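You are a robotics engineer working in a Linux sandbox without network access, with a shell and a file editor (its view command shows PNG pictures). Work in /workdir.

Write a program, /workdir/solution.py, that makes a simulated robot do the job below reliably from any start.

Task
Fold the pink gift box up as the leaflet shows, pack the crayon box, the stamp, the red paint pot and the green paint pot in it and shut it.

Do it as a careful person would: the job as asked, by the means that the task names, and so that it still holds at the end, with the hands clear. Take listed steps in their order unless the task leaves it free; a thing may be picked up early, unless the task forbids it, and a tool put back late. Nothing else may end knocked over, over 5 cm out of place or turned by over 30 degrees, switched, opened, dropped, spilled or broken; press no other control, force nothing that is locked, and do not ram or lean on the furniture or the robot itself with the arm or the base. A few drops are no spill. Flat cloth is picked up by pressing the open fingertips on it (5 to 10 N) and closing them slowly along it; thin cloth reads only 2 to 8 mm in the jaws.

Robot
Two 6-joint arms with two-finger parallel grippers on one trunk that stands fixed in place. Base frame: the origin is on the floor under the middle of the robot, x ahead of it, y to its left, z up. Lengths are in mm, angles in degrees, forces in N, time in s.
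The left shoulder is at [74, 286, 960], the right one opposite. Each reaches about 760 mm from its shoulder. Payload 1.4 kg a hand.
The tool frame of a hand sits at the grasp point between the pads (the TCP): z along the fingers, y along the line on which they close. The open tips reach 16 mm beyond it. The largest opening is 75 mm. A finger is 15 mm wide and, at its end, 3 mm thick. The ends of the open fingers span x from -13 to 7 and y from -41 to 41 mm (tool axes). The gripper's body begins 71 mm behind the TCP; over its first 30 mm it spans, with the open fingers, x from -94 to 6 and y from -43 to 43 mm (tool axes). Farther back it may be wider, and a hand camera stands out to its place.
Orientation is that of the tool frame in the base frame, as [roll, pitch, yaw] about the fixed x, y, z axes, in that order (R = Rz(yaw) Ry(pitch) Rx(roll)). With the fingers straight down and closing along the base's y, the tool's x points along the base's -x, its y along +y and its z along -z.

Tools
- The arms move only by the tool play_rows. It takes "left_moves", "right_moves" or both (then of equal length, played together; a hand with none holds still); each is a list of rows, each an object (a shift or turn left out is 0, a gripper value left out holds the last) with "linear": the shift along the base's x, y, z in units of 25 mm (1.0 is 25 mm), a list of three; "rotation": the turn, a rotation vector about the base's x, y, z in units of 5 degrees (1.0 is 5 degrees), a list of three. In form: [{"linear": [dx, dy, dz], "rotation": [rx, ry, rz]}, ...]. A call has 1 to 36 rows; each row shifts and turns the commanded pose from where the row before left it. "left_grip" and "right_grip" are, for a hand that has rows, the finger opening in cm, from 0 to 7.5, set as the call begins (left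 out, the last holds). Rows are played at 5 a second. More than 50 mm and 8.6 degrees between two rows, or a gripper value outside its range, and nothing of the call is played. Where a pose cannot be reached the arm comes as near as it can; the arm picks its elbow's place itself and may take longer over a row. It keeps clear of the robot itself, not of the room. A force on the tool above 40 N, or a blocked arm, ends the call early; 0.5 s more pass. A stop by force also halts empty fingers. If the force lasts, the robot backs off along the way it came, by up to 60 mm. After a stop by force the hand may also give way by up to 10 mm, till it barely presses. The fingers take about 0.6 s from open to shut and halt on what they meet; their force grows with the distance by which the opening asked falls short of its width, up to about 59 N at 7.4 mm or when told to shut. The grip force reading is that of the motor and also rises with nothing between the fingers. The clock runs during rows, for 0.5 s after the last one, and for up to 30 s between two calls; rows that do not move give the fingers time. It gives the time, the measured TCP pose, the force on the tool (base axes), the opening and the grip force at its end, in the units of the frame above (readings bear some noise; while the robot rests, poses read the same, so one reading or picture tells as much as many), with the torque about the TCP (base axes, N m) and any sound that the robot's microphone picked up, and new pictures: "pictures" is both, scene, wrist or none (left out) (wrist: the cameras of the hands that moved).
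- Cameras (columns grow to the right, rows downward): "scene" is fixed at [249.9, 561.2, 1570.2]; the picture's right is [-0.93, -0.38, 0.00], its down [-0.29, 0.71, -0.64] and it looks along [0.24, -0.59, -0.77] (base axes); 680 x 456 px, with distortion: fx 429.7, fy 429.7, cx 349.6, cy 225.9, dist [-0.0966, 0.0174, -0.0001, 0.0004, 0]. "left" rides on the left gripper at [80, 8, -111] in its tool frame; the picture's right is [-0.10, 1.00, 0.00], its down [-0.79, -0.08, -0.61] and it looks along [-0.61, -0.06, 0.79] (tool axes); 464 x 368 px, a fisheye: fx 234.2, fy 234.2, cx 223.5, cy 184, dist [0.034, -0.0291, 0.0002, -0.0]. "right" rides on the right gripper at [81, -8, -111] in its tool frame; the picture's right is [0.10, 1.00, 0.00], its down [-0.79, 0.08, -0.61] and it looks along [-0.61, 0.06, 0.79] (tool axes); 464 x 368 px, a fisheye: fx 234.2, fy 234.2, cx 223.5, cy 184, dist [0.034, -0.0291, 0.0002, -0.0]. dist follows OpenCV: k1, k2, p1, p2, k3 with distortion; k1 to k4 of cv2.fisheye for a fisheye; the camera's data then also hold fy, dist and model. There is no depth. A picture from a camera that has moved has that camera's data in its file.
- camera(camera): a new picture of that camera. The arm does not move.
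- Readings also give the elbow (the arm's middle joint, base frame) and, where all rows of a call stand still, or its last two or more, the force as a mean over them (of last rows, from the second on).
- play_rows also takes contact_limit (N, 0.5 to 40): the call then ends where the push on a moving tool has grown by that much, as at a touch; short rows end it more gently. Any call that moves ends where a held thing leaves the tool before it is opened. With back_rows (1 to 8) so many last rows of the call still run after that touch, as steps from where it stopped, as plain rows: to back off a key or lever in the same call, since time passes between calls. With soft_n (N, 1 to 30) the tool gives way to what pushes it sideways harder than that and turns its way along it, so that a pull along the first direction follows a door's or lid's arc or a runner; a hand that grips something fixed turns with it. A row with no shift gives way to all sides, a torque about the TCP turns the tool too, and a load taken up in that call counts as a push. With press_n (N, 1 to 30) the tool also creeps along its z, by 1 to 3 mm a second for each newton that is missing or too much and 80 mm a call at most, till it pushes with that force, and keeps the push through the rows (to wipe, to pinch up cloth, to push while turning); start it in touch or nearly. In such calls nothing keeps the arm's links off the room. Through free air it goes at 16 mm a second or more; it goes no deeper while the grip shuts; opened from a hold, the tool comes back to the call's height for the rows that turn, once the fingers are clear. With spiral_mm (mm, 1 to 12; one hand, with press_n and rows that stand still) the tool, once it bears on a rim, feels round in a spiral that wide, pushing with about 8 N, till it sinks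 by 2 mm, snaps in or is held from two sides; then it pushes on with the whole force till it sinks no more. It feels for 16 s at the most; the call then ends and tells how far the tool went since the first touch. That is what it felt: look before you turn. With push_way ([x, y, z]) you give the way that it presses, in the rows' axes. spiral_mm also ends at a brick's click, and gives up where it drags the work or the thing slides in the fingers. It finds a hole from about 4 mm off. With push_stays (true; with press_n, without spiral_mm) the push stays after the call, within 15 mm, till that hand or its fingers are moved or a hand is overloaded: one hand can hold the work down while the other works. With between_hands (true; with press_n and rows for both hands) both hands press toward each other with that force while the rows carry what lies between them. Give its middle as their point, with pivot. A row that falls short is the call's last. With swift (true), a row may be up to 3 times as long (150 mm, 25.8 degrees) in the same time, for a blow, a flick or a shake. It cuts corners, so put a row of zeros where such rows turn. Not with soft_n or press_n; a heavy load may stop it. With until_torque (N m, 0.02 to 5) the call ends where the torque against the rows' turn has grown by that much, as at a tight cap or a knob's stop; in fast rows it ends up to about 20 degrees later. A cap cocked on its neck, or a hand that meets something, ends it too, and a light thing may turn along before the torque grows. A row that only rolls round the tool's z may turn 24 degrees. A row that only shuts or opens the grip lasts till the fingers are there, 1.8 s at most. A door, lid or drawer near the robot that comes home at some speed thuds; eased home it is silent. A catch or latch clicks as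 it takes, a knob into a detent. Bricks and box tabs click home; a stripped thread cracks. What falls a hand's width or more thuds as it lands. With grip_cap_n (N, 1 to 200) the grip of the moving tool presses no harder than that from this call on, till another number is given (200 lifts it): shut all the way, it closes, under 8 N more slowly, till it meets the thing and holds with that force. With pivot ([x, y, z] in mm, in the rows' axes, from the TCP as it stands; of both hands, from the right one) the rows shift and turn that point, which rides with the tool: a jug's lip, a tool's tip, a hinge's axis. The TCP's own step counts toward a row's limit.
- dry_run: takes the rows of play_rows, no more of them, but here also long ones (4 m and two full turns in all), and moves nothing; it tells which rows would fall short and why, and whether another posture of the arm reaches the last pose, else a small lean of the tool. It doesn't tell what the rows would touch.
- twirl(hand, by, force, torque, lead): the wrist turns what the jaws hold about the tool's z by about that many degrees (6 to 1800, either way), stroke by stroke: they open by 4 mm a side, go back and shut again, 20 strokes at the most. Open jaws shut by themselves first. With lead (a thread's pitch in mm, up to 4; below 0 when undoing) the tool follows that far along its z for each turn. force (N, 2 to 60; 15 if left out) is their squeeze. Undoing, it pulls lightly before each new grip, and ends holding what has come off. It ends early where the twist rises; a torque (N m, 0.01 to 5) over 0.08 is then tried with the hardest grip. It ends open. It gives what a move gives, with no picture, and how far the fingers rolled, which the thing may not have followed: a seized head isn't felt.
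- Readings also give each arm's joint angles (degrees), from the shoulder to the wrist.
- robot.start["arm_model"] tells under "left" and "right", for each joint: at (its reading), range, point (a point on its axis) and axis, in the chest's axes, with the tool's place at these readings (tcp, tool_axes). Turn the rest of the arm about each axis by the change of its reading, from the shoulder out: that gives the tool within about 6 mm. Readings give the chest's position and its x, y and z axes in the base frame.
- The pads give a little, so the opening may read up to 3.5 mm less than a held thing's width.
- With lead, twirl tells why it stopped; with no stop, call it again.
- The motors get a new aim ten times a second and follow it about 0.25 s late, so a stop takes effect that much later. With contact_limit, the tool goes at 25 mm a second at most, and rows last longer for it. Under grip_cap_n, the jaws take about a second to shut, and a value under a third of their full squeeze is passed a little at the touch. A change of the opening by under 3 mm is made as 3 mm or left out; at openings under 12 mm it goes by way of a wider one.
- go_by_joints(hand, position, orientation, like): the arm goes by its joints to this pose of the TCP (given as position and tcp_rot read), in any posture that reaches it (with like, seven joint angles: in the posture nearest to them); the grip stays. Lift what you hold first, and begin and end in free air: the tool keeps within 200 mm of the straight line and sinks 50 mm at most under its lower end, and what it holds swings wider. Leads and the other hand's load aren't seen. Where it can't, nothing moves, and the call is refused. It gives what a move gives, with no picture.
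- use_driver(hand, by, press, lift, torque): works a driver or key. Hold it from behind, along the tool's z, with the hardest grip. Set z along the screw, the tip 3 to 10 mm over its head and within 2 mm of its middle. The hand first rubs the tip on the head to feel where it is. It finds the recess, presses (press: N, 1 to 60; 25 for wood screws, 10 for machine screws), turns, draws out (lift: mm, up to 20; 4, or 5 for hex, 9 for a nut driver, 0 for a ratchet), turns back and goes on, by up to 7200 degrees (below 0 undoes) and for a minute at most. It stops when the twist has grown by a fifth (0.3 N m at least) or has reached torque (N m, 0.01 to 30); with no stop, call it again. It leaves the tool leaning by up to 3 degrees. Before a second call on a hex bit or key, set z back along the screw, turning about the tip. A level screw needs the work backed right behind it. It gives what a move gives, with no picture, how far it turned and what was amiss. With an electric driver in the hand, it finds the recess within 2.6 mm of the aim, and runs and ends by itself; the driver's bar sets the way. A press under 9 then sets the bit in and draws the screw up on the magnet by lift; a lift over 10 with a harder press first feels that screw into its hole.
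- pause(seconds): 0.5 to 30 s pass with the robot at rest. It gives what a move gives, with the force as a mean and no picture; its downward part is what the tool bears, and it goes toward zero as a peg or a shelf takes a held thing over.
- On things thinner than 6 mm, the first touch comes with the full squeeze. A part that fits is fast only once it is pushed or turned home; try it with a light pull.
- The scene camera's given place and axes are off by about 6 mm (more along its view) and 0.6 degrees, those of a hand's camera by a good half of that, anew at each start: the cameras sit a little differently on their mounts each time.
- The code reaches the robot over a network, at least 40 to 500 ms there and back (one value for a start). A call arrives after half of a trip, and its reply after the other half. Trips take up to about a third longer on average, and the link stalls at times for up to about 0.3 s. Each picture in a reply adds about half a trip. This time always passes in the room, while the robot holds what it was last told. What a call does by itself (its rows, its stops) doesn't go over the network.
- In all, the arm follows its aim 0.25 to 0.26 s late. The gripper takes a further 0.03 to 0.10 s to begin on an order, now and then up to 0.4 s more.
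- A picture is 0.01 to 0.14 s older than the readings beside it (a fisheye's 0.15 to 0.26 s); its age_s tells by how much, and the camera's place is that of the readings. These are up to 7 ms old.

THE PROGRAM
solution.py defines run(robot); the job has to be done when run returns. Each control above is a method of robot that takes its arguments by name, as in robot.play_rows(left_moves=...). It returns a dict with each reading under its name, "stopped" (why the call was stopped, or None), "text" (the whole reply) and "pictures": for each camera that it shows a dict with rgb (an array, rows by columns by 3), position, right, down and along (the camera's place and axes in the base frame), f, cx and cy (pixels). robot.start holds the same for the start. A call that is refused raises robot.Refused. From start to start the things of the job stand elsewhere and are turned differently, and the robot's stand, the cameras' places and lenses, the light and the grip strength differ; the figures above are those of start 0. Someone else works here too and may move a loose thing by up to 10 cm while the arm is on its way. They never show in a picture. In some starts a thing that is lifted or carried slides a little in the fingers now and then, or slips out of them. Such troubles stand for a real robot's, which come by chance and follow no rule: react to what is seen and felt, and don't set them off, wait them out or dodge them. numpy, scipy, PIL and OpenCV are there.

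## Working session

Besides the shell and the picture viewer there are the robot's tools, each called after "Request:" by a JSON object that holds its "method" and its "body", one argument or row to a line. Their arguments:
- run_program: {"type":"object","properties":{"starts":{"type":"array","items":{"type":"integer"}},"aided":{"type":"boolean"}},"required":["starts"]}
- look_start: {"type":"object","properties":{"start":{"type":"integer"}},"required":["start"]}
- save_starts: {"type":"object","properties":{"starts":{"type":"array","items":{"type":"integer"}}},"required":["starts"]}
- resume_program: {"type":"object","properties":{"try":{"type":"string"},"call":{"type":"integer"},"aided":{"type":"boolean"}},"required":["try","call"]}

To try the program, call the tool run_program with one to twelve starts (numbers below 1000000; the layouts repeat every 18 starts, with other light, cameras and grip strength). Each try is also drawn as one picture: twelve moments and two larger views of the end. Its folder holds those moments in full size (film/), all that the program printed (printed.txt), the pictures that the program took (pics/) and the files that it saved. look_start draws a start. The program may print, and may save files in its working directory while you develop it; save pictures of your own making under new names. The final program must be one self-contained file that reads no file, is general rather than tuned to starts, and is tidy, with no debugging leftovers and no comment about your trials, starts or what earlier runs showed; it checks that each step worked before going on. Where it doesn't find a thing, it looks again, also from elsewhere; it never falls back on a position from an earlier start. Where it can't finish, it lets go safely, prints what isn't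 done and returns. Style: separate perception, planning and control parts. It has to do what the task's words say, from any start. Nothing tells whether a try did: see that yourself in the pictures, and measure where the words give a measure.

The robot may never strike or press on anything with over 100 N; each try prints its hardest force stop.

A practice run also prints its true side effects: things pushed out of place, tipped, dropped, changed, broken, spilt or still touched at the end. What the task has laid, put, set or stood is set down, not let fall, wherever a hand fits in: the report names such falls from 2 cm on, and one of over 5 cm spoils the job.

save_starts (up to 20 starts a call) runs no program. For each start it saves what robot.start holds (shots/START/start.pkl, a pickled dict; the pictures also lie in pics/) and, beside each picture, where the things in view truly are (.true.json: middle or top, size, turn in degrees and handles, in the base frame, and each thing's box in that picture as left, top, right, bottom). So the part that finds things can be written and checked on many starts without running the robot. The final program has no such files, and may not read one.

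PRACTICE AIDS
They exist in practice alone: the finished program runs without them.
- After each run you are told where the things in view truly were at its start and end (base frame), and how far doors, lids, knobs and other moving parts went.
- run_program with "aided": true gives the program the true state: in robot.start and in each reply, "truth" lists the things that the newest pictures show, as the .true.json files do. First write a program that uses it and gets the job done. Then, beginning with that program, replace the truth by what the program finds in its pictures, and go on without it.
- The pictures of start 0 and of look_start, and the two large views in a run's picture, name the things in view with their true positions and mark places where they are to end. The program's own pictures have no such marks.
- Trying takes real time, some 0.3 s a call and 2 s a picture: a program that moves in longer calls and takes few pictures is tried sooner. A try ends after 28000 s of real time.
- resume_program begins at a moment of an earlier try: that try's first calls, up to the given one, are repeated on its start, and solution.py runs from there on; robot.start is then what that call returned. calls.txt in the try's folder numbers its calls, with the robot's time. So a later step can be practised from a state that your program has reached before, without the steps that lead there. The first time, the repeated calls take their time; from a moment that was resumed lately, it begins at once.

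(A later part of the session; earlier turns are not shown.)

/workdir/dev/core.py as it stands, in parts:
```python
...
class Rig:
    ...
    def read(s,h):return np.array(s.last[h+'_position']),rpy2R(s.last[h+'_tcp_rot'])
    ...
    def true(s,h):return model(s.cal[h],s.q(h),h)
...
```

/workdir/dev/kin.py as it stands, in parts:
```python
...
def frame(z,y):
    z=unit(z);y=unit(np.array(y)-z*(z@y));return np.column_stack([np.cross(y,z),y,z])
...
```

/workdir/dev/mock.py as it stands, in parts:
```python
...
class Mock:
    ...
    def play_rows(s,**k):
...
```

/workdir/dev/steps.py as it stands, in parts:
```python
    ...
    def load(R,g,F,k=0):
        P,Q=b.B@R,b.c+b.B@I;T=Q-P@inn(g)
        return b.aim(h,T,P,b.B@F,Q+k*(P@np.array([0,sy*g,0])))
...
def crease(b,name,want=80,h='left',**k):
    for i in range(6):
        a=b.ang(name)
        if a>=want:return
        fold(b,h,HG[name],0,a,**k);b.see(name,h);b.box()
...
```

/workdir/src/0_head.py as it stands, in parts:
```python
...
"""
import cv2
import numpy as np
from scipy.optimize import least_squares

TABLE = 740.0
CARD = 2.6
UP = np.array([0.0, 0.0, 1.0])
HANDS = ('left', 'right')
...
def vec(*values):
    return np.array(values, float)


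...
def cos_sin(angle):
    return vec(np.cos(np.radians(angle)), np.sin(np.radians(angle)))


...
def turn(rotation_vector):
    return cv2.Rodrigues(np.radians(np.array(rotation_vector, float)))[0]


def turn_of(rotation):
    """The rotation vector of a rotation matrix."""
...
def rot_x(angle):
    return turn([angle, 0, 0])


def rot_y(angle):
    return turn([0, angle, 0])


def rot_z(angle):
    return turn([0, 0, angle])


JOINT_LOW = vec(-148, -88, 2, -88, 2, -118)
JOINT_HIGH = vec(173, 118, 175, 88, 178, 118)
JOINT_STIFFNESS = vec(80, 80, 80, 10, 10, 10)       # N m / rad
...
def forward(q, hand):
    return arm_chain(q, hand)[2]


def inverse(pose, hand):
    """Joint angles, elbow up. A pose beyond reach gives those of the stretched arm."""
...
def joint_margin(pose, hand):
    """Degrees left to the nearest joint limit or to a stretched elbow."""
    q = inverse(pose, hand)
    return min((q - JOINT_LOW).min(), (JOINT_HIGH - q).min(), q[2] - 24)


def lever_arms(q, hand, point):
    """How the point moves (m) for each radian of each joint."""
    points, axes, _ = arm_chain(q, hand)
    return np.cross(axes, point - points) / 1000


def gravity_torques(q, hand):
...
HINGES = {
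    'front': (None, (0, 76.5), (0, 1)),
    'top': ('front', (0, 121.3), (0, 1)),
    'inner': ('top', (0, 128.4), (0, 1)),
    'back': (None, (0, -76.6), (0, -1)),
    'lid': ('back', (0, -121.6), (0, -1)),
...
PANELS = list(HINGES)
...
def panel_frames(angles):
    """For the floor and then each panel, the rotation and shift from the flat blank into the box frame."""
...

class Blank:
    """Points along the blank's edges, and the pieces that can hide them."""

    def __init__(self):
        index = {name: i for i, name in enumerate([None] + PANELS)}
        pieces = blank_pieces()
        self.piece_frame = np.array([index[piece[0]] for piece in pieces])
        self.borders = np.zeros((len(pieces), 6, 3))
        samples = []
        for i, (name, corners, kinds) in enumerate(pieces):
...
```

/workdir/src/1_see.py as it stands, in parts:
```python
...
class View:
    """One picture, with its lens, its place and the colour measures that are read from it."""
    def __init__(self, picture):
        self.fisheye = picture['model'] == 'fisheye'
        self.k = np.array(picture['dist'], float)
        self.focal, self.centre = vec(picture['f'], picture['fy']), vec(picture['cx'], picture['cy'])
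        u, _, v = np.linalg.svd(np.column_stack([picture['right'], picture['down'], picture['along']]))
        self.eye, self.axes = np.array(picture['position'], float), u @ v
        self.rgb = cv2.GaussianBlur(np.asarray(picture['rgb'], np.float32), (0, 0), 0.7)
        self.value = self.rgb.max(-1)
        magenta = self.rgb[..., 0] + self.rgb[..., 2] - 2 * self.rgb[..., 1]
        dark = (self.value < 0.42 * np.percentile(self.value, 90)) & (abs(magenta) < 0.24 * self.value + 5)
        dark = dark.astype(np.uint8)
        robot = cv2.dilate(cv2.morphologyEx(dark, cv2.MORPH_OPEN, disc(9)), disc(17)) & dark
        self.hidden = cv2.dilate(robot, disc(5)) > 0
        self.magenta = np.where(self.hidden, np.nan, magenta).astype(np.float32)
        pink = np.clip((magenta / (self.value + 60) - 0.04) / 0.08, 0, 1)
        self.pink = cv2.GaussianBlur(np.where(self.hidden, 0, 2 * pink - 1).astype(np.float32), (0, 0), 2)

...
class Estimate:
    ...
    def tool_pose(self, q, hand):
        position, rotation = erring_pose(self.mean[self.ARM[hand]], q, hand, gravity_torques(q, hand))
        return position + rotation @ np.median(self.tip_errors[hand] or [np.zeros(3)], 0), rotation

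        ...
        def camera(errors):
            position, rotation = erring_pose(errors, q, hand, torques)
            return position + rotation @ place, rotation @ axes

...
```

```bash
cd /workdir; ls runs/039_start11 runs/039_start11/pics | head -60; cat runs/039_start11/printed.txt; sed -n 80,160p dev/lib.py
```

```text
runs/039_start11:
calls.txt
film
film.png
pics
printed.txt
rig.pkl
snap000.pkl
snap001.pkl
snap002.pkl
snap003.pkl
snap004.pkl
snap005.pkl
snap006.pkl
snap007.pkl
snap008.pkl
snap009.pkl
snap010.pkl
snap011.pkl
snap012.pkl
snap013.pkl
snap014.pkl
snap015.pkl
solution.py

runs/039_start11/pics:
254_left.json
254_left.png
255_left.json
255_left.png
266_right.json
266_right.png
268_right.json
268_right.png
275_right.json
275_right.png
277_right.json
277_right.png
282_right.json
282_right.png
284_right.json
284_right.png
286_right.json
286_right.png
289_right.json
289_right.png
292_right.json
292_right.png
297_right.json
297_right.png
299_right.json
299_right.png
301_right.json
301_right.png
303_right.json
303_right.png
305_right.json
305_right.png
306_scene.json
306_scene.png
restored 0.7 038
  SEE 0 start box [363.0, 130.0, 742.0] 0.0 0 iw=1.1 wt=8.1 lfe=-0.6 rfe=-3.3 ls=72.3 rs=79.5 lbe=-0.7 rbe=-3.3
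hold 1.00 l tip [  1.3 -36.7  -0.9] z [ 0.1 24. ] F [-2.3  0.7 28.3] gap 0.0 gf 40.5 t344
down r tip [118.1 118.3  19.2] z [  0.3 -25.3] F [-2.7 -2.2  0.2] gap 7.2 gf 0.0 t350
arc r tip [45.8 75.3 24.2] z [ -1.8 -27. ] F [0.4 1.4 1.1] gap 7.2 gf 0.4 t352
arc2 r tip [51.5 53.1 23.1] z [ -0.4 -27.4] F [3.4 5.9 1.3] gap 52.0 gf 0.1 t354
g38 r tip [93.4 48.7 20. ] z [  0.2 -26.2] F [3.  6.1 0. ] gap 38.0 gf 0.0 t355
g24 r tip [88.3 44.2 20.3] z [  0.1 -25.6] F [2.  4.4 0.9] gap 24.0 gf 0.4 t356
g11 r tip [86.5 37.7 21.8] z [ -0.2 -26.2] F [-1.8 -2.2  0.3] gap 10.2 gf 0.7 t358
  SEE 1 shut box [363.0, 130.0, 741.0] 0.0 0 lfe=171.5 ls=80.0 rs=79.5 lbe=-0.7 rbe=-3.3 wt=8.1 iw=1.1
  SEE 2 ear box [363.0, 130.0, 741.0] 0.0 0 lfe=92.5 ls=65.9 rs=79.5 lbe=-0.7 rbe=-3.3 wt=8.1 iw=1.1
down r tip [-112.3  121.3   19.6] z [ -0.4 -24.9] F [9.  4.5 1.7] gap 8.4 gf 0.1 t363
arc r tip [-49.6  75.8  21.5] z [  0.6 -26.5] F [2.9 2.5 0.4] gap 8.4 gf 0.1 t365
arc2 r tip [-50.3  63.6  19.8] z [  0.5 -25.6] F [9.6 8.5 0.8] gap 48.2 gf 0.1 t367
g38 r tip [-88.2  51.2  19. ] z [  0.5 -25.5] F [4.1 3.5 0.9] gap 38.2 gf 0.1 t368
g24 r tip [-87.4  42.2  19.3] z [  0.4 -25.9] F [2.  2.6 0.5] gap 24.2 gf 0.0 t370
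g11 r tip [-86.6  36.4  20.3] z [  0.1 -26.1] F [ 2.2  3.  -0.5] gap 11.2 gf 0.0 t371
  SEE 3 shut box [363.0, 130.0, 741.0] 0.0 0 rfe=153.4 rs=61.9 ls=65.9 wt=8.1 lbe=-0.7 iw=1.1 lfe=92.4 rbe=-3.3
  SEE 4 ear box [363.0, 130.0, 741.0] 0.0 0 rfe=86.9 ls=65.9 rs=63.4 lbe=-0.7 lfe=92.4 rbe=-3.3 wt=8.1 iw=1.1
down r tip [  1.6 177.    3.8] z [-0.1 -0.2] F [-0.2  0.   1. ] gap 30.2 gf 0.1 t378
push r tip [ -1.3 159.6   3.1] z [-0.4 -2.3] F [0.9 6.7 1.1] gap 30.8 gf 2.7 t380
lift r tip [ -1.6 141.8  33.8] z [-1.3 -3.3] F [4.  4.2 0.8] gap 30.2 gf 0.1 t382
  SEE 5 lift box [362.0, 130.0, 741.0] 0.0 0 wt=9.1 iw=2.1 lfe=92.4 ls=65.9 rfe=86.8 rs=63.4 lbe=-0.7 rbe=-3.3
lift r tip [-2.8 84.2 85.1] z [-1.1 -5.4] F [ 4.   5.1 -0.4] gap 30.2 gf 0.1 t385
  SEE 6 lift box [362.0, 130.0, 741.0] 0.0 0 ls=65.9 lfe=92.4 rfe=86.8 rs=63.4 lbe=-0.7 wt=9.1 iw=2.1 rbe=-3.3
  SEE 7 lifted box [362.0, 130.0, 741.0] 0.0 0 ls=65.9 rs=63.4 lbe=-0.7 lfe=92.4 rbe=-3.3 iw=2.1 rfe=86.8 wt=9.1
up r tip [-2.2 67.1 90.6] z [ -0.8 -34.3] F [2.7 2.9 0.9] gap 0.0 gf 40.4 t393
  SEE 8 up box [362.0, 130.0, 741.0] 0.0 0 ls=65.9 lfe=92.4 rs=63.4 rfe=86.8 lbe=-0.7 wt=9.1 iw=2.1 rbe=-3.3
over r tip [ 3.3 59.1 32.3] z [ 0.6 -5.1] F [8.7 8.1 0.5] gap 0.0 gf 40.7 t396
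  SEE 9 over box [362.0, 130.0, 741.0] 0.0 0 lfe=92.4 wt=9.1 rfe=86.8 iw=2.1 ls=65.9 rs=63.4 lbe=-0.7 rbe=-3.3
open r tip [ 6.1 57.5 25.1] z [1.2 3.3] F [-2.5 -2.5 -0.4] gap 44.0 gf 0.1 t401
g34 r tip [-1.4 41.2 16.2] z [-0.2 -0.1] F [-4.  -2.1 -0.4] gap 34.0 gf 0.1 t402
  SEE 10  box [362.0, 130.0, 741.0] 0.0 0 lfe=92.4 wt=9.1 rfe=86.8 iw=2.1 ls=65.9 rs=63.4 lbe=-0.6 rbe=-3.3
g30 r tip [-0.3 43.9 10.9] z [-0.1 -0.2] F [-2.5 -2.5 -0.2] gap 30.0 gf 0.1 t404
  SEE 11  box [362.0, 130.0, 741.0] 0.0 0 lfe=92.4 wt=9.1 rfe=86.8 iw=2.1 ls=65.9 rs=63.4 lbe=-0.6 rbe=-3.3
g20 r tip [ 2.4 53.9  5.2] z [ 0.2 -0. ] F [-2.9 -2.9 -0.5] gap 20.0 gf 0.0 t406
  SEE 12  box [362.0, 130.0, 741.0] 0.0 0 lfe=92.4 wt=9.1 iw=2.1 rfe=86.8 ls=65.9 rs=63.4 lbe=-0.6 rbe=-3.3
g7 r tip [ 2.7 65.   6.8] z [ 0.1 -0. ] F [-0.2 -1.7 -0.5] gap 6.0 gf 0.0 t408
  SEE 13  box [362.0, 130.0, 741.0] 0.0 0 lfe=92.4 wt=9.1 iw=2.1 rfe=86.8 ls=65.9 rs=63.4 lbe=-0.6 rbe=-3.3
  SEE 14 rolled box [362.0, 130.0, 741.0] 0.0 0 ls=65.9 lfe=92.4 rs=63.4 lbe=-0.6 rfe=86.8 wt=9.1 rbe=-3.3 iw=2.1
  SEE 15 B box [362.0, 130.0, 741.0] 0.0 0 ls=65.9 lfe=92.4 rs=63.4 lbe=-0.6 rfe=86.8 wt=9.1 rbe=-3.3 iw=2.1
    def w():
        while True:
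            time.sleep(2)
            if time.time()-t0>total or time.time()-Bot.beat>idle:
                print('WATCHDOG',flush=True);import faulthandler;faulthandler.dump_traceback(sys.stderr)
                import _thread;_thread.interrupt_main();time.sleep(20);os._exit(3)
    Bot.beat=time.time();threading.Thread(target=w,daemon=True).start()
from calib import *
class CBot(Bot):
    """works in true poses"""
    def __init__(s,robot,total=1200,cal='/workdir/dev/cal11.pkl'):
        super().__init__(robot,total);s.cal=pickle.load(open(cal,'rb'));s.bias={h:np.zeros(3) for h in s.cal}
    def true(s,h): return model(s.cal[h][0],s.q(h),h)
    def aim(s,h,P,R):
        C,CR=np.array(P,float),R
        for _ in range(3):
            q=ik(C,CR,h)
            if q is None: break
            T,TR=model(s.cal[h][0],q,h);C=C+(P-T);CR=R@TR.T@CR
        return C,CR
    def setbox(s,c=None,B=None):
        if c is None:c,B=s.box()
        s.c,s.B=np.array(c,float),B
    def tip(s,h,p=(0,0,16)):
        P,R=s.true(h);return s.B.T@(P+R@np.array(p,float)-s.c)
    def pz(s,h,X,Rb,p=(0,0,16)):
        R=s.B@Rb;return s.aim(h,s.c+s.B@np.array(X,float)-R@np.array(p,float),R)
    def mv(s,h,Xs,Rb,p=(0,0,16),g=None,**kw):
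        if np.ndim(Xs)==1:Xs=[Xs]
        Rs=Rb if isinstance(Rb,list) else [Rb]*len(Xs)
        if g is not None:kw[h[0]+'g']=g
        return s.go(**{h:[s.pz(h,X,R,p) for X,R in zip(Xs,Rs)]},**kw)
    def st(s,tag,h,p=(0,0,16)):
        print(tag,h[0],'tip',s.tip(h,p),'err',s.B.T@(s.pose(h)[0]-s.cmd[h][0]),'F',s.B.T@np.array(s.last[h+'_ft_force']),'gap',s.last[h+'_finger_gap'])
    def see(s,tag,*cams):
        old=s.truth;s.truth={}
        s.snap(*(cams or['scene']));new=s.truth;s.truth={**old,**new}
        b=s.truth['pink gift box'];ab=lambda k:''.join(w[0] for w in k.split()[3:]) if len(k.split())>4 else k.split()[3]
        print('  SEE',s.n-1,tag,'box',b['centre'][:3],b['yaw'],b['tilt'],' '.join('%s=%.1f'%(ab(k),v['now']) for k,v in new.items() if 'now' in v and abs(v['now'])>0.5))
def tool(az,tilt,roll=0):
    """tool pointing down, leaning so that the tip leads toward azimuth az by tilt; roll = yaw of the upright tool"""
    return vr(tilt*np.array([np.sin(np.radians(az)),-np.cos(np.radians(az)),0]))@Rz(roll)@DOWN
def _press(s,h,n,shift=(0,0,0),rows=5,way=(0,0,-1),**kw):
    d=s.B@np.array(shift,float)/rows/25
    r=s.r.play_rows(**{h+'_moves':[{'linear':d.tolist()}]*rows},press_n=n,push_way=(s.B@np.array(way,float)).tolist(),**kw);s.note(r)
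    print('   PRESS',r['stopped'],[l for l in r['text'].split('\n') if ':' not in l[:22]])
    s.cmd[h]=s.pose(h);return r
CBot.press=_press
def _rel(s,h,ds,**kw):
    if np.ndim(ds)==1:ds=[ds]
    P,R=s.cmd[h];w=[]
    for d in ds:P=P+s.B@np.array(d,float);w.append((P,R))
    return s.go(**{h:w},**kw)
CBot.rel=_rel
def jac(q,h):
    P,R=fk(q,h);J=[]
    for i in range(6):
        d=np.zeros(6);d[i]=.01;P2,R2=fk(q+d,h);J.append(np.r_[(P2-P)/1000,np.radians(rv(R2@R.T))]/np.radians(.01))
    return np.array(J).T
def _tq(s,h):
    q=s.q(h);t=-jac(q,h).T@np.r_[s.last[h+'_ft_force'],s.last[h+'_torque']];qc=ik(*s.cmd[h],h)
    with np.printoptions(precision=2):print('   TQ',h[0],'tau',t,'dq',qc-q)
CBot.tq=_tq
def _both(s,tag,h):
    g=s.last[h+'_finger_gap']/2
    print(tag,'y+',s.tip(h,(0,g,16)),'y-',s.tip(h,(0,-g,16)),'F',s.B.T@np.array(s.last[h+'_ft_force']),'gap',2*g,'gf',s.last[h+'_gripper_force'])
CBot.both=_both
def _turn(s,h,w,p,d=(0,0,0),**kw):
    P,R=s.cmd[h];Q=vr(s.B@np.array(w,float));T=P+R@np.array(p,float)
    return s.go(**{h:(T+Q@(P-T)+s.B@np.array(d,float),Q@R)},**kw)
CBot.turn=_turn
def _arc(s,h,w,p,n,d=(0,0,0),**kw):
    """turn by w about tool point p in n rows, shifting it by d"""
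    P,R=s.cmd[h];T=P+R@np.array(p,float);way=[]
    for i in range(1,n+1):
        Q=vr(s.B@np.array(w,float)*i/n);way.append((T+Q@(P-T)+s.B@np.array(d,float)*i/n,Q@R))
    return s.go(**{h:way},ang=8.5,step=49,**kw)
CBot.arc=_arc
def _free(s,h,dz=60,**kw):
    s.rel(h,[0,0,dz],still=2,**kw);s.cmd[h]=s.pose(h)
CBot.free=_free
```

View /workdir/start0/pics/000_scene.png

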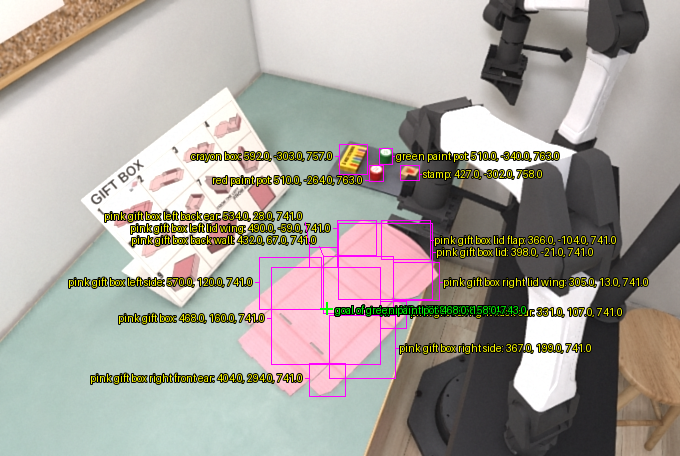

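```bash
cd /workdir; python3 - <<'E'
import json
d=json.load(open('shots/11/pics/000_scene.true.json'))
print({k:v for k,v in d.items() if k!='things'})
for t in d['things']:
    if any(w in t['name'] for w in('lid','inner','back wall','crayon','stamp','pot','leaf','board')) or t['name']=='pink gift box':print({k:v for k,v in t.items() if k!='box'})
E
cat runs/039_start11/calls.txt | tail -5; ls pics | head
```

```text
{'time_s': 0.0}
{'name': 'pink gift box', 'centre': [401.0, 124.0, 741.0], 'size': [173.0, 153.0, 3.0], 'yaw': -179.0, 'tilt': 0, 'foot_top_z': [740.0, 743.0]}
{'name': 'crayon box', 'centre': [475.0, -313.0, 757.0], 'size': [95.0, 52.0, 18.0], 'yaw': -88.0, 'tilt': 0, 'foot_top_z': [748.0, 766.0]}
{'name': 'stamp', 'centre': [310.0, -309.0, 758.0], 'size': [40.0, 40.0, 21.0], 'yaw': -97.0, 'tilt': 0, 'foot_top_z': [748.0, 769.0]}
{'name': 'red paint pot', 'centre': [394.0, -273.0, 763.0], 'size': [38.0, 38.0, 31.0], 'yaw': -111.0, 'tilt': 0, 'foot_top_z': [748.0, 779.0]}
{'name': 'green paint pot', 'centre': [392.0, -349.0, 763.0], 'size': [38.0, 38.0, 31.0], 'yaw': -71.0, 'tilt': 0, 'foot_top_z': [748.0, 779.0]}
{'name': 'goods board', 'centre': [390.0, -311.0, 744.0], 'size': [160.0, 260.0, 8.0], 'yaw': -91.0, 'tilt': 0, 'foot_top_z': [740.0, 748.0]}
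{'name': 'pink gift box right lid wing', 'centre': [307.0, -74.0, 741.0], 'handles': [[296.0, -85.0, 741.0]], 'moves': 'turns', 'axis': [-0.02, 1.0, 0.0], 'pivot': [324.0, -71.0, 741.0], 'now': 0.0, 'shut_open': [90.0, 0.0]}
{'name': 'pink gift box back wall', 'centre': [404.0, 25.0, 741.0], 'moves': 'turns', 'axis': [-1.0, -0.02, 0.0], 'pivot': [403.0, 48.0, 741.0], 'now': -0.0, 'shut_open': [90.0, 0.0]}
{'name': 'pink gift box lid flap', 'centre': [408.0, -158.0, 741.0], 'handles': [[409.0, -169.0, 741.0]], 'moves': 'turns', 'axis': [-1.0, -0.02, 0.0], 'pivot': [408.0, -140.0, 741.0], 'now': 0.0, 'shut_open': [90.0, 0.0]}
{'name': 'pink gift box lid', 'centre': [406.0, -69.0, 741.0], 'moves': 'turns', 'axis': [-1.0, -0.02, 0.0], 'pivot': [404.0, 3.0, 741.0], 'now': 0.0, 'shut_open': [90.0, 0.0]}
256 407.8 s play_rows
257 408.1 s camera
258 410.2 s play_rows
259 410.6 s camera
260 411.1 s camera
```

```bash
cd /workdir; cat > /tmp/fr.py <<'E'
import glob,pickle,sys
exec(open('/workdir/src/0_head.py').read())
np.set_printoptions(precision=2,suppress=True,linewidth=170)
rows=[]
for f in sorted(glob.glob('runs/*/state.pkl')):
    try:log=pickle.load(open(f,'rb'))
    except Exception as e:print(f,e);continue
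    for a,b in zip(log,log[1:]):
        for h in HANDS:
            L=b['last'];r=L[h+'_tcp_rot'];P=np.array(L[h+'_position'])
            q=inverse((P,rot_z(r[2])@rot_y(r[1])@rot_x(r[0])),h);qc=inverse(b['cmd'][h],h);q0=inverse(a['cmd'][h],h)
            if P[2]>800 and np.linalg.norm(b['cmd'][h][0]-a['cmd'][h][0])>15 and np.linalg.norm(b['cmd'][h][0]-P)>.01:rows.append((f[5:8],f[14:16],h,qc-q0,q-qc,gravity_torques(qc,h),P-b['cmd'][h][0]))
print(len(rows))
for h in HANDS:
  for st in sorted({r[1] for r in rows}):
    R=[r for r in rows if r[2]==h and r[1]==st]
    if len(R)<5:continue
    d,e,g,p=(np.array([r[i] for r in R]) for i in(3,4,5,6));print(h,st,len(R),'pos err mean',p.mean(0),'sd',p.std(0))
    for j in range(6):
        k=abs(d[:,j])>1.5
        if k.sum()<4:continue
        A=np.c_[np.sign(d[k,j]),np.ones(k.sum())];x=np.linalg.lstsq(A,e[k,j],rcond=None)[0]
        print('  j',j,k.sum(),'fric %.2f bias %.2f'%tuple(x),'res %.2f'%np.median(abs(A@x-e[k,j])),'g %.1f'%g[k,j].mean())
E
timeout 100 python3 /tmp/fr.py
```

```text
3
```

```bash
cd /workdir; ls runs/*/state.pkl runs/*/rig.pkl | tr '\n' ' '; python3 - <<'E'
import pickle,glob
f=sorted(glob.glob('runs/*/state.pkl'))[-1];l=pickle.load(open(f,'rb'));print(f,len(l))
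for e in l[:8]:print(e['t'],e['key'],e['cmd']['left'][0].round(1),e['cmd']['right'][0].round(1))
l=pickle.load(open(glob.glob('runs/036*/rig.pkl')[0],'rb'))
import numpy as np
for a,e in zip(l,l[1:]):
    P=np.array(e['key'][0])
    if P[2]>775 and np.linalg.norm(a['cmd']['left'][0]-e['cmd']['left'][0])>5:print(e['t'],P,(P-e['cmd']['left'][0]).round(1),(e['cmd']['left'][0]-a['cmd']['left'][0]).round())
E
```

```text
runs/018_start11/state.pkl runs/019_start11/state.pkl runs/020_start11/state.pkl runs/021_start11/state.pkl runs/022_start11/state.pkl runs/023_start11/state.pkl runs/024_start11/state.pkl runs/025_start11/state.pkl runs/026_start11/state.pkl runs/027_start11/state.pkl runs/028_start11/state.pkl runs/030_start11/rig.pkl runs/031_start11/rig.pkl runs/032_start11/rig.pkl runs/033_start11/rig.pkl runs/034_start11/rig.pkl runs/035_start11/rig.pkl runs/036_start11/rig.pkl runs/037_start11/rig.pkl runs/038_start11/rig.pkl runs/039_start11/rig.pkl runs/028_start11/state.pkl 28
188.9 ([321.2, 123.8, 828.6], [290.5, -266.1, 1011.1]) [321.5 123.7 830.4] [ 290.5 -266.1 1011.1]
190.8 ([343.4, 116.4, 772.1], [290.5, -266.1, 1011.1]) [343.5 118.9 767.5] [ 290.5 -266.1 1011.1]
192.1 ([343.2, 115.8, 764.4], [290.5, -266.1, 1011.1]) [343.4 118.8 760.4] [ 290.5 -266.1 1011.1]
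193.7 ([343.6, 115.5, 758.9], [290.5, -266.1, 1011.1]) [341.4 118.8 734.4] [ 290.5 -266.1 1011.1]
195.6 ([353.0, 117.5, 772.7], [290.6, -266.2, 1011.1]) [353.2 119.  745.9] [ 290.5 -266.1 1011.1]
195.6 ([353.0, 117.5, 772.7], [290.6, -266.2, 1011.1]) [353.2 119.  745.9] [ 290.5 -266.1 1011.1]
197.4 ([349.6, 118.4, 769.7], [290.6, -266.2, 1011.1]) [359.7 119.2 742.1] [ 290.5 -266.1 1011.1]
197.4 ([349.6, 118.4, 769.7], [290.6, -266.2, 1011.1]) [359.7 119.2 742.1] [ 290.5 -266.1 1011.1]
88.8 [333.6 140.9 830.8] [ 0.6  2.  -0.5] [-3.  2. 98.]
90.4 [308.4 135.1 835.3] [ 0.   2.  -0.4] [-25.  -6.   4.]
91.9 [314.4 132.3 778.5] [ 0.6 -1.3  1.8] [  5.   1. -59.]
97.0 [300.2 385.7 778.1] [ 6.3 -0.8  1.4] [-20. 253.  -0.]
99.6 [286.3 385.9 849.6] [-0.7 -1.4 -2.4] [-7.  1. 75.]
111.9 [299.2 168.7 830.1] [ 0.4  1.4 -1.5] [-2.  5. 91.]
123.0 [301.6 168.3 830.2] [ 0.8  1.  -1.4] [-2.  5. 91.]
140.2 [314.5 168.9 829.5] [ 0.5  1.2 -2.1] [-3.  6. 95.]
146.4 [287.6 391.4 830.9] [ 0.3  0.4 -0.3] [-27. 223.  -0.]
156.9 [473.7 130.7 777.4] [1.2 1.4 1.3] [ 180. -261.    4.]
159.5 [479.8 130.5 845. ] [-0.1 -0.2 -4.2] [ 7.  1. 73.]
```

```bash
cd /workdir; cat > /tmp/hid.py <<'E'
import sys,pickle,glob
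exec(open('/workdir/src/0_head.py').read()+open('/workdir/src/1_see.py').read())
ims=[]
P=[pickle.load(open(f,'rb'))['pics'] for f in ['runs/035_start11/snap003.pkl','runs/037_start11/snap001.pkl','runs/039_start11/snap005.pkl']]
P=[list(p.values())[0] for p in P]+[pickle.load(open('shots/%d/start.pkl'%i,'rb'))['pictures']['left'] for i in(0,3,8)]
for p in P:
    v=View(p);m=v.rgb[...,0]+v.rgb[...,2]-2*v.rgb[...,1];r=m/(v.value+10)
    a=cv2.applyColorMap(np.clip(128+r*300,0,255).astype(np.uint8),cv2.COLORMAP_JET)
    im=v.rgb.astype(np.uint8)[...,::-1].copy();c=cv2.findContours(v.hidden.astype(np.uint8),cv2.RETR_LIST,cv2.CHAIN_APPROX_NONE)[0];cv2.drawContours(im,c,-1,(0,0,255),1)
    ims.append(np.hstack([im,a]));print(np.percentile(v.value,90),np.percentile(v.value[v.hidden],[10,50,90]),np.percentile(r[v.hidden],[5,50,95]).round(2))
cv2.imwrite('/tmp/m.png',cv2.resize(np.vstack([np.hstack(ims[i:i+2]) for i in(0,2,4)]),None,fx=.8,fy=.8,interpolation=cv2.INTER_AREA))
E
timeout 100 python3 /tmp/hid.py
```

```text
254.7125 [17.82686958 43.85391235 91.19288483] [-0.15 -0.01  0.17]
250.80426 [17.3932457  39.4634552  89.21471252] [-0.19 -0.    0.13]
226.30109 [ 3.07171571 31.4494257  75.95360336] [-0.13  0.03  0.22]
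236.6665 [ 7.27059069 38.7781086  97.69670334] [-0.07  0.03  0.15]
254.38385 [  7.88067303  42.04329681 100.61977692] [-0.08  0.04  0.14]
211.21854 [ 6.05574613 32.0664463  87.9021019 ] [-0.07  0.02  0.09]
```

View /tmp/m.png

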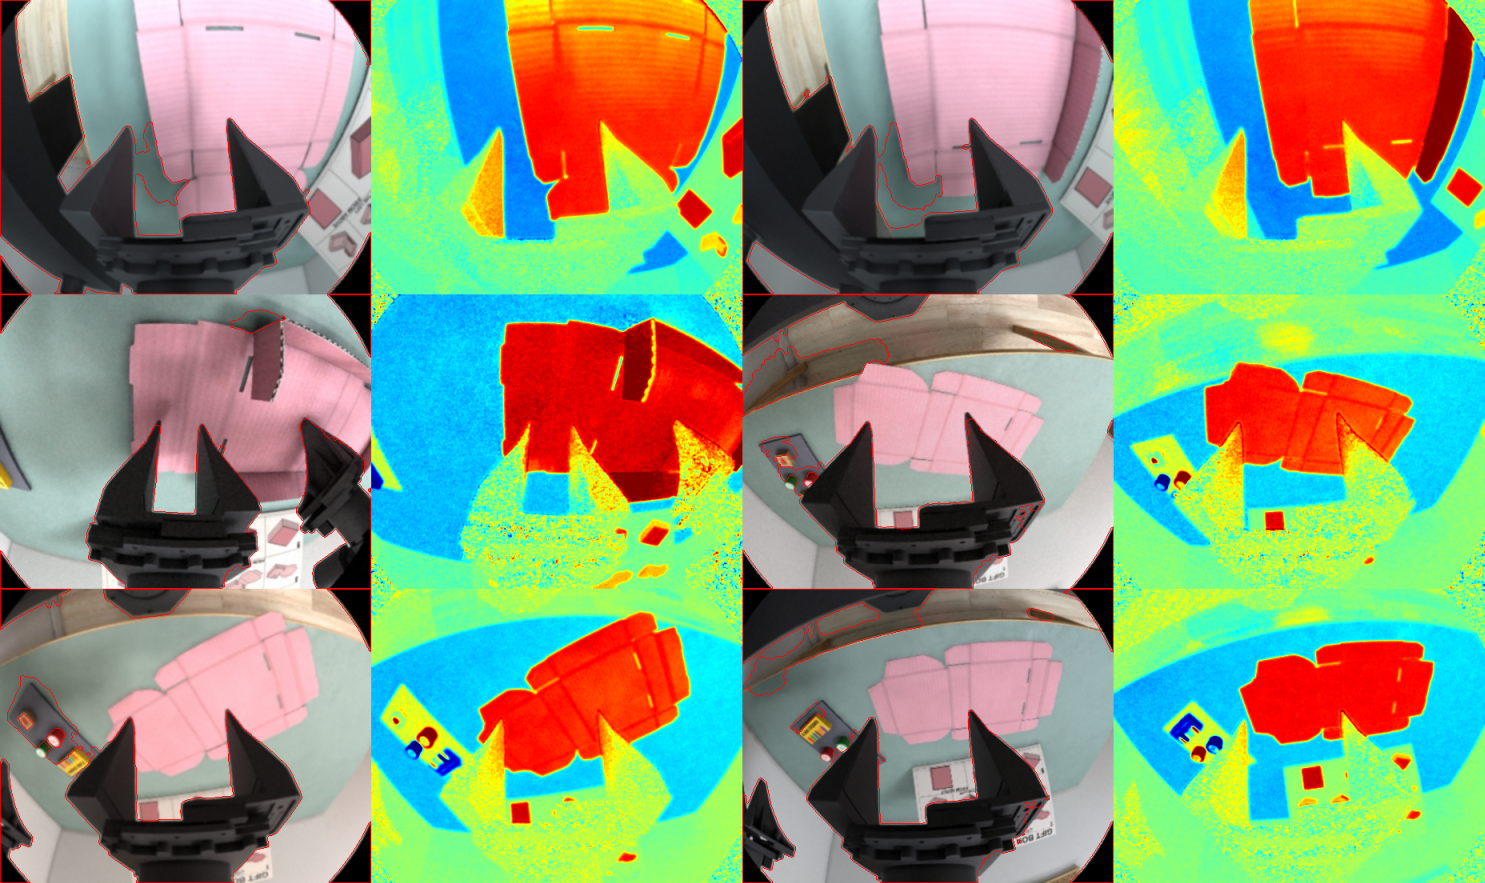

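```bash
cd /workdir; python3 - <<'E'
p='src/1_see.py';s=open(p).read()
s=s.replace("""        dark = (self.value < 0.42 * np.percentile(self.value, 90)) & (abs(magenta) < 0.24 * self.value + 5)
        dark = dark.astype(np.uint8)
""","""        smooth = cv2.GaussianBlur(magenta, (0, 0), 1.2)
        grey = (smooth > -0.08 * self.value - 3) & (smooth < 0.24 * self.value + 5)
        dark = (grey & (self.value < 0.42 * np.percentile(self.value, 90))).astype(np.uint8)
""")
open(p,'w').write(s)
p='src/0_head.py';s=open(p).read()
s=s.replace("import cv2\nimport numpy as np\n","from collections import namedtuple\n\nimport cv2\nimport numpy as np\n")
s=s.replace('''class Blank:
''','''def panel_point(name, flat, angles):
    """Where a point of the flat blank lies in the box frame, given some panels' angles by name."""
    rotations, shifts = panel_frames([angles.get(panel, 0) for panel in PANELS])
    index = PANELS.index(name) + 1
    return rotations[index] @ vec(*flat) + shifts[index]


class Blank:
''')
open(p,'w').write(s)
E
cat > src/2_plan.py <<'E'


# ======================================================================================
# Planning: the hands' paths, in the box frame
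# ======================================================================================

TIP = vec(0, 0, 16)

# A spot of the tool is at a point, with the tool in an attitude, and the tool exerts a force through a bearing spot.
Station = namedtuple('Station', 'point attitude spot force bearing', defaults=(TIP, None, None))
# One move through stations, with the jaws' opening, the longest step, the grip's cap and rows of rest at its end.
Stroke = namedtuple('Stroke', 'stations gap pace cap rest', defaults=(None, 45, 200, 0))

FLAP_DEPTHS = {'side': 45.3, 'wing': 36.8, 'flap': 35.8}


def attitude(camera, toward=(0, 1), lean=0):
    """Fingers down, with the camera on one side of them and the hand leaning toward a side."""
    x = vec(camera[0], camera[1], 0)
    return turn(lean * np.cross(UP, vec(toward[0], toward[1], 0))) @ np.column_stack([x, np.cross(-UP, x), -UP])


def pad(tool, side, gap):
    """The tip of the pad of the finger that is on this side."""
    return vec(0, np.sign(tool[:2, 1] @ side[:2]) * gap / 2, 16)


def placed(station, box):
    """The pose of the tool at a station, in the base frame."""
    rotation = rot_z(box[2]) @ station.attitude
    return vec(box[0], box[1], TABLE) + rot_z(box[2]) @ station.point - rotation @ station.spot, rotation


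def least_margin(strokes, hand, box):
    return min(joint_margin(placed(station, box), hand) for stroke in strokes for station in stroke.stations)


def crease_of(name):
    """A point on the crease of a panel whose parent lies flat, the way out from it, and the panel's depth."""
    _, point, out = HINGES[name]
    return vec(*point, CARD / 2), vec(*out, 0), FLAP_DEPTHS[name.strip('-+')]


PINCH_LEAN, PINCH_PRESS, PINCH_GRIP = 25, 29, 18


def pinch_round(name, angle, end, side):
    """One finger pins the card while the other draws the panel's edge up and over by a lean of the hand.

    Once the panel stands high enough the jaws overfold it to end. Gives the strokes and whether they do that.
    """
    origin, out, depth = crease_of(name)
    back = min(46, 70 - depth * cos_sin(angle)[0])
    heel, press = origin - out * back + UP * CARD / 2, -UP * PINCH_PRESS

    def rise(lean):
        return np.degrees(np.arcsin(min(0.95, cos_sin(angle)[1] + back / depth * cos_sin(lean)[1])))

    def span(lean, above):
        return depth * cos_sin(above)[0] + back * cos_sin(lean)[0]

    def pinned(lean, gap, force=None, share=0.0, shift=0):
        tool = attitude(side * np.cross(out, UP), -out, lean)
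        spot = pad(tool, -out, gap)
        return Station(heel + shift, tool, spot, force, spot * [1, 1 - 2 * share, 1])

    last, upright = rise(PINCH_LEAN) > 56, angle >= 60
    gap = span(PINCH_LEAN, rise(PINCH_LEAN)) - (2 if last else 7)
    if upright:
        gap = span(PINCH_LEAN, angle - PINCH_LEAN)
    elif last:
        gap = max(gap, span(PINCH_LEAN, 56) - 2)

    def held(lean):
        return gap if upright else max(gap, span(lean, rise(lean)))

    strokes = [Stroke([pinned(-2.5, 75, shift=UP * z) for z in (22 + depth * cos_sin(angle)[1], 8)], 75),
               Stroke([pinned(-2.5, 75, press * k, 0.4) for k in (0, 0.15, 0.5, 1)], pace=20),
               Stroke([pinned(-2.5, held(0), press, 0.2)], gap, 30, PINCH_GRIP),
               Stroke([pinned(lean, held(lean), press) for lean in np.linspace(0, PINCH_LEAN, 8)[1:]],
                      None, 49, PINCH_GRIP)]
    if last:
        shut = (CARD / 2 * (1 + cos_sin(end)[0]) + back * cos_sin(end)[1]) / cos_sin(end - PINCH_LEAN)[1]
        strokes += [Stroke([pinned(PINCH_LEAN, g, press - 2 * out)], g, 8, PINCH_GRIP)
                    for g in np.linspace(gap, shut, int(np.ceil((gap - shut) / 11)) + 1)[1:]]
    wide = 62 if last else 75
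    return strokes + [Stroke([pinned(20, wide, press * 0.6)], wide, 49),
                      Stroke([pinned(15, wide, -3 * UP), pinned(15, wide, shift=12 * UP),
                              pinned(0, wide, shift=75 * UP)], pace=40)], last


def wall_grip(name, angle, side, height):
    """The station at which the jaws are on the two faces of a raised side wall, this far from its crease."""
    origin, out, _ = crease_of(name)
    angle = np.clip(angle, 84, 96)
    return Station(origin + height * (cos_sin(angle) @ [out, UP]), attitude((0, side), out, 90 - angle))


def slide_path(grip, box, goals):
    """Stations in the base frame that take the gripped box through these places."""
    stations = []
    for goal in goals:
        for place in np.linspace(box, goal, int(abs((goal - box) / [40, 40, 8]).max()) + 2)[1:]:
            stations.append(Station(vec(*place[:2], 0) + rot_z(place[2]) @ grip.point, rot_z(place[2]) @ grip.attitude))
        box = goal
    return stations


def hold_down(place, tool, force):
    """The shut jaws press on the box's floor: the strokes that begin the hold, and those that end it."""
    point = vec(*place, CARD)
    above = [Station(point + UP * z, tool) for z in (95, 12)]
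    pressing = [Station(point, tool, force=-UP * force * k) for k in (0, 0.1, 0.25, 0.5, 0.75, 1)]
    return [Stroke(above, 0), Stroke(pressing, pace=25)], [Stroke(pressing[::-2] + above[::-1], pace=35)]


def ear_sweep(name, side_angle, ear_angle, end):
    """The shut jaws swing an ear in, past its final place."""
    across, along = (1 if name[-1] == '+' else -1), (1 if 'front' in name else -1)
    tool = attitude((0, along), (0, along), 25)

    def behind(angle, clear, push):
        angles = {'side' + name[-1]: side_angle, name: angle}
        point = panel_point(name, (across * 116, along * 110, -clear), angles)
        inward = panel_point(name, (across * 116, along * 110, 1 - clear), angles) - point
        return Station(vec(*point[:2], 13), tool, vec(-4, 0, 16), push * inward * [1, 1, 0])

    def raised(station, z):
        return station._replace(point=station.point + UP * z)

    first, last = behind(ear_angle, 28, 0), behind(65, 14, 0)
    arc = np.linspace(ear_angle, end, int((end - ear_angle) / 20) + 2)
    return [Stroke([raised(first, 70), raised(first, 30), first], 0),
            Stroke([behind(angle, 8, 1.8) for angle in arc], pace=20, rest=1),
            Stroke([behind(100, 8, 0), last, raised(last, 85)], pace=30)]


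def strip_edge(angles):
    """Y and Z of the free edge of the strip that becomes the front wall."""
    return panel_point('inner', (0, 170.2, 0), angles)[1:]


def strip_lift(angles):
    """A pad pushes on the strip's edge and lifts it by friction, till it springs back no lower than a fingertip."""
    tool, edge = attitude((1, 0)), strip_edge(angles)
    spot = pad(tool, vec(0, 1), 30) - [3, 0, 0]
    start = vec(0, edge[0] + 12, max(edge[1] - 9, 0))
    ground = -UP * (3 if start[2] < 1 else 0)
    arm = edge - [76.5, CARD / 2]
    radius, lifting = np.linalg.norm(arm), []
    for angle in np.linspace(np.degrees(np.arctan2(arm[1], arm[0])) + 3, 70, 12):
        out, up = radius * cos_sin(angle)
        push = np.interp(angle, [10, 45], [7, 3.5])
        lift = max((240 - push * up) / out, 0) + 0.5 * (angle < 25)
        lifting.append(Station(vec(0, 76.5 + out, up + start[2] - edge[1] + CARD / 2), tool, spot, vec(0, -push, lift)))
    return [Stroke([Station(start + UP * z, tool, spot) for z in (70, 15)], 30),
            Stroke([Station(start, tool, spot, ground)], pace=20, rest=1),
            Stroke([Station(start - [0, 12, 0], tool, spot, ground / 2 - [0, push, 0]) for push in (2, 4, 7)],
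                   pace=15, rest=1),
            Stroke(lifting, pace=20),
            Stroke([Station(vec(0, 150, 85), tool, spot), Station(vec(0, 165, 120), tool, spot)], 50, 30)]


def wall_roll(angles):
    """The shut jaws raise the strip and bend it over; then they straddle the wall and squeeze its inner half home."""
    def leaning(lean):
        return attitude((1, 0), (0, 1), lean)

    def leading_tip(gap):
        return pad(leaning(0), vec(0, -1), gap + 3) - [3, 0, 0]

    def over(bend, reach, lean, gap, push):
        normal = vec(0, *cos_sin(180 + bend))
        point = vec(0, 76.5, 46.1) + 7.1 * vec(0, *cos_sin(90 + bend / 2)) + reach * vec(0, *cos_sin(90 + bend))
        return Station(point - 2.5 * normal, leaning(lean), leading_tip(gap), push * normal)

    start = vec(0, *strip_edge(angles)) + [0, 14, -20]
    first = np.degrees(np.arctan2(start[2], start[1] - 76.5))
    raising = [Station(vec(0, 76.5, CARD / 2) + np.interp(angle, [first, first + 20], [84, 78]) * vec(0, *cos_sin(angle)),
                       leaning(30), leading_tip(0), 3.3 * vec(0, *cos_sin(angle + 90)))
               for angle in np.linspace(first + 5, 85, 7)]
    strokes = [Stroke([Station(point, leaning(30), leading_tip(0)) for point in (start + [0, 25, 45], start)], 0, 40),
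               Stroke(raising, pace=20),
               Stroke([over(bend, 27 - bend / 30, 30 - bend / 4, 0, min(4 + bend / 10, 8))
                       for bend in range(0, 91, 15)], pace=20)]
    strokes += [Stroke([over(90, 24, lean, gap, 8)], gap, 20) for gap, lean in ((16, 4), (30, 0), (44, 0))]
    for gap, z, press in ((34, 33, 7), (30, 24, 5), (20, 20, 3), (7, 20, 3)):
        outer = pad(leaning(0), vec(0, 1), gap) - [3, 0, 0]
        strokes.append(Stroke([Station(vec(0, 78.5, z), leaning(0), outer, vec(0, -1, -press))], gap, 8))
    return strokes + [Stroke([Station(vec(0, 73, z), leaning(0)) for z in (20, 20, 110)], 30, 30)]
E
cat > src/3_act.py <<'E'


# ======================================================================================
# Control: playing strokes on soft arms
# ======================================================================================

BASE_FRAME = np.zeros(3)
LONGEST_PULL = 0.085    # m by which a command may lie beyond the tool before the arm counts as blocked


class Halted(Trouble):
    """A move ended early."""


class Arms:
    """Moves the hands to true poses, allowing for the arms' estimated errors and for their give."""

    def __init__(self, robot, estimate):
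        self.robot, self.estimate, self.readings = robot, estimate, robot.start
        self.command = {hand: self.read_pose(hand) for hand in HANDS}
        self.clicks = 0

    def read_pose(self, hand):
        roll, pitch, yaw = self.readings[hand + '_tcp_rot']
        return vec(*self.readings[hand + '_position']), rot_z(yaw) @ rot_y(pitch) @ rot_x(roll)

    def joints(self, hand):
        return inverse(self.read_pose(hand), hand)

    def gap(self, hand):
        return self.readings[hand + '_finger_gap']

    def station(self, hand, box):
        """Where the hand is, in the frame of this box."""
        position, rotation = self.estimate.tool_pose(self.joints(hand), hand)
        back = rot_z(-box[2])
        return Station(back @ (position + rotation @ TIP - [box[0], box[1], TABLE]), back @ rotation)

    def picture(self, camera):
        return View(self.robot.camera(camera=camera)['pictures'][camera])

    def aim(self, hand, station, box):
        """The pose to command so that the hand truly is at the station and exerts its force."""
        position, rotation = wanted = placed(station, box)
        for _ in range(3):
            reached = self.estimate.tool_pose(inverse((position, rotation), hand), hand)
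            position, rotation = position + wanted[0] - reached[0], wanted[1] @ reached[1].T @ rotation
        q = inverse((position, rotation), hand)
        if station.force is not None:
            bearing = station.spot if station.bearing is None else station.bearing
            give = lever_arms(q, hand, position + rotation @ bearing) @ rot_z(box[2]) @ station.force / JOINT_STIFFNESS
            pull = np.linalg.norm(give @ lever_arms(q, hand, position))
            q = q + np.degrees(give) * min(1, LONGEST_PULL / (pull + 1e-9))
        return forward(np.clip(q, JOINT_LOW, JOINT_HIGH), hand)

    def _rows(self, hand, poses, pace):
        """Rows from the commanded pose through these poses. A long roll goes the way that the wrist allows."""
        rows, last = [], self.command[hand]
        for pose in poses:
            q0, q1 = inverse(last, hand), inverse(pose, hand)
            shares = (1 / 3, 2 / 3) if abs(q1[5] - q0[5]) > 100 else ()
            between = [(last[0] + k * (pose[0] - last[0]), forward(q0 + k * (q1 - q0), hand)[1]) for k in shares]
            for step in between + [pose]:
                shift, rotation = step[0] - last[0], turn_of(step[1] @ last[1].T)
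                count = int(max(np.linalg.norm(shift) / pace, np.linalg.norm(rotation) / 8.4)) + 1
                rows += [{'linear': (shift / count / 25).tolist(), 'rotation': (rotation / count / 5).tolist()}] * count
                last = step
        return rows

    def play(self, hand, strokes, box=None):
        """Plays strokes that are given in the frame of the box as it is estimated, or of another one."""
        box = self.estimate.box if box is None else box
        for stroke in strokes:
            poses = [self.aim(hand, station, box) for station in stroke.stations] or [self.command[hand]]
            rows = self._rows(hand, poses, stroke.pace) + [{'linear': [0, 0, 0]}] * stroke.rest
            grip = {} if stroke.gap is None else {hand + '_grip': float(np.clip(stroke.gap, 0, 75)) / 10}
            for first in range(0, len(rows), 36):
                try:
                    self.readings = self.robot.play_rows(**{hand + '_moves': rows[first:first + 36]}, **grip,
                                                         grip_cap_n=stroke.cap)
                    stopped = self.readings['stopped']
                except self.robot.Refused as refusal:
                    stopped = refusal
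                self.clicks += 'click' in self.readings['text']
                if stopped:
                    self.command[hand] = self.read_pose(hand)
                    raise Halted(f'the {hand} hand was halted ({stopped})')
            self.command[hand] = poses[-1]
E
grep -n -i -h -e 'sound' -e click -r runs/*/printed.txt | head; python3 - <<'E'
import pickle
s=pickle.load(open('/workdir/shots/11/start.pkl','rb'));print(list(s));print(s.get('text'))
import glob
d=pickle.load(open('/workdir/runs/039_start11/snap005.pkl','rb'));print(d['last']['text'][:1500]);print(list(d['last']))
E
```

```text
['stopped', 'text', 't', 'left_position', 'left_tcp_rot', 'left_ft_force', 'left_torque', 'left_finger_gap', 'left_gripper_force', 'left_joint angles', 'left_elbow', 'right_position', 'right_tcp_rot', 'right_ft_force', 'right_torque', 'right_finger_gap', 'right_gripper_force', 'right_joint angles', 'right_elbow', 'chest position', 'chest axes', 'pictures', 'arm_model']
t: 0.0
left_position: [272.0, 36.9, 1011.9]
left_tcp_rot: [-179.8, 0.5, 179.9]
left_ft_force: [-0.2, -0.4, 0.0]
left_torque: [0.02, -0.01, 0.03]
left_finger_gap: 75.0
left_gripper_force: 0.1
left_joint angles: [45.9, 21.6, 0.0, 71.4, 86.5, 90.3, 45.8]
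left_elbow: [140.9, 215.9, 1205.1]
right_position: [290.7, -266.1, 1011.1]
right_tcp_rot: [179.6, -0.1, -180.0]
right_ft_force: [0.1, -0.3, -0.8]
right_torque: [-0.01, -0.01, 0.02]
right_finger_gap: 75.0
right_gripper_force: 0.0
right_joint angles: [6.8, 1.4, 0.0, 96.2, 82.5, 89.6, 6.8]
right_elbow: [85.9, -297.2, 1224.1]
chest position: [0.1, -0.0, 959.9]
chest axes: [[1.0, 0.0, 0.0], [0.0, 1.0, 0.0], [0.0, 0.0, 1.0]]
t: 381.8
left_position: [352.8, 159.5, 751.1]
left_tcp_rot: [-157.1, 1.2, -178.4]
left_ft_force: [1.2, -0.6, 25.1]
left_torque: [-0.11, 0.11, 0.06]
left_finger_gap: 0.0
left_gripper_force: 41.0
left_joint angles: [12.7, 35.5, 0.0, 119.5, 18.0, 68.1, 15.4]
left_elbow: [228.8, 262.2, 1175.0]
right_position: [356.7, -9.5, 796.4]
right_tcp_rot: [177.9, -0.8, -178.5]
right_ft_force: [-4.0, -4.2, 0.8]
right_torque: [-0.16, 0.02, 0.06]
right_finger_gap: 30.2
right_gripper_force: 0.1
right_joint angles: [39.8, 47.6, 0.0, 80.0, 51.8, 87.8, 38.3]
right_elbow: [225.0, -162.0, 1138.0]
right joints allow a turn about the tool's z of: [80.0, -160.0]
chest position: [-0.2, -0.1, 959.9]
chest axes: [[1.0, 0.0, 0.0003], [0.0, 1.0, 0.0001], [-0.0003, -0.0001, 1.0]]
['stopped', 'text', 't', 'left_position', 'left_tcp_rot', 'left_ft_force', 'left_torque', 'left_finger_gap', 'left_gripper_force', 'left_joint angles', 'left_elbow', 'right_position', 'right_tcp_rot', 'right_ft_force', 'right_torque', 'right_finger_gap', 'right_gripper_force', 'right_joint angles', 'right_elbow', "right joints allow a turn about the tool's z of", 'chest position', 'chest axes', 'truth']
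```

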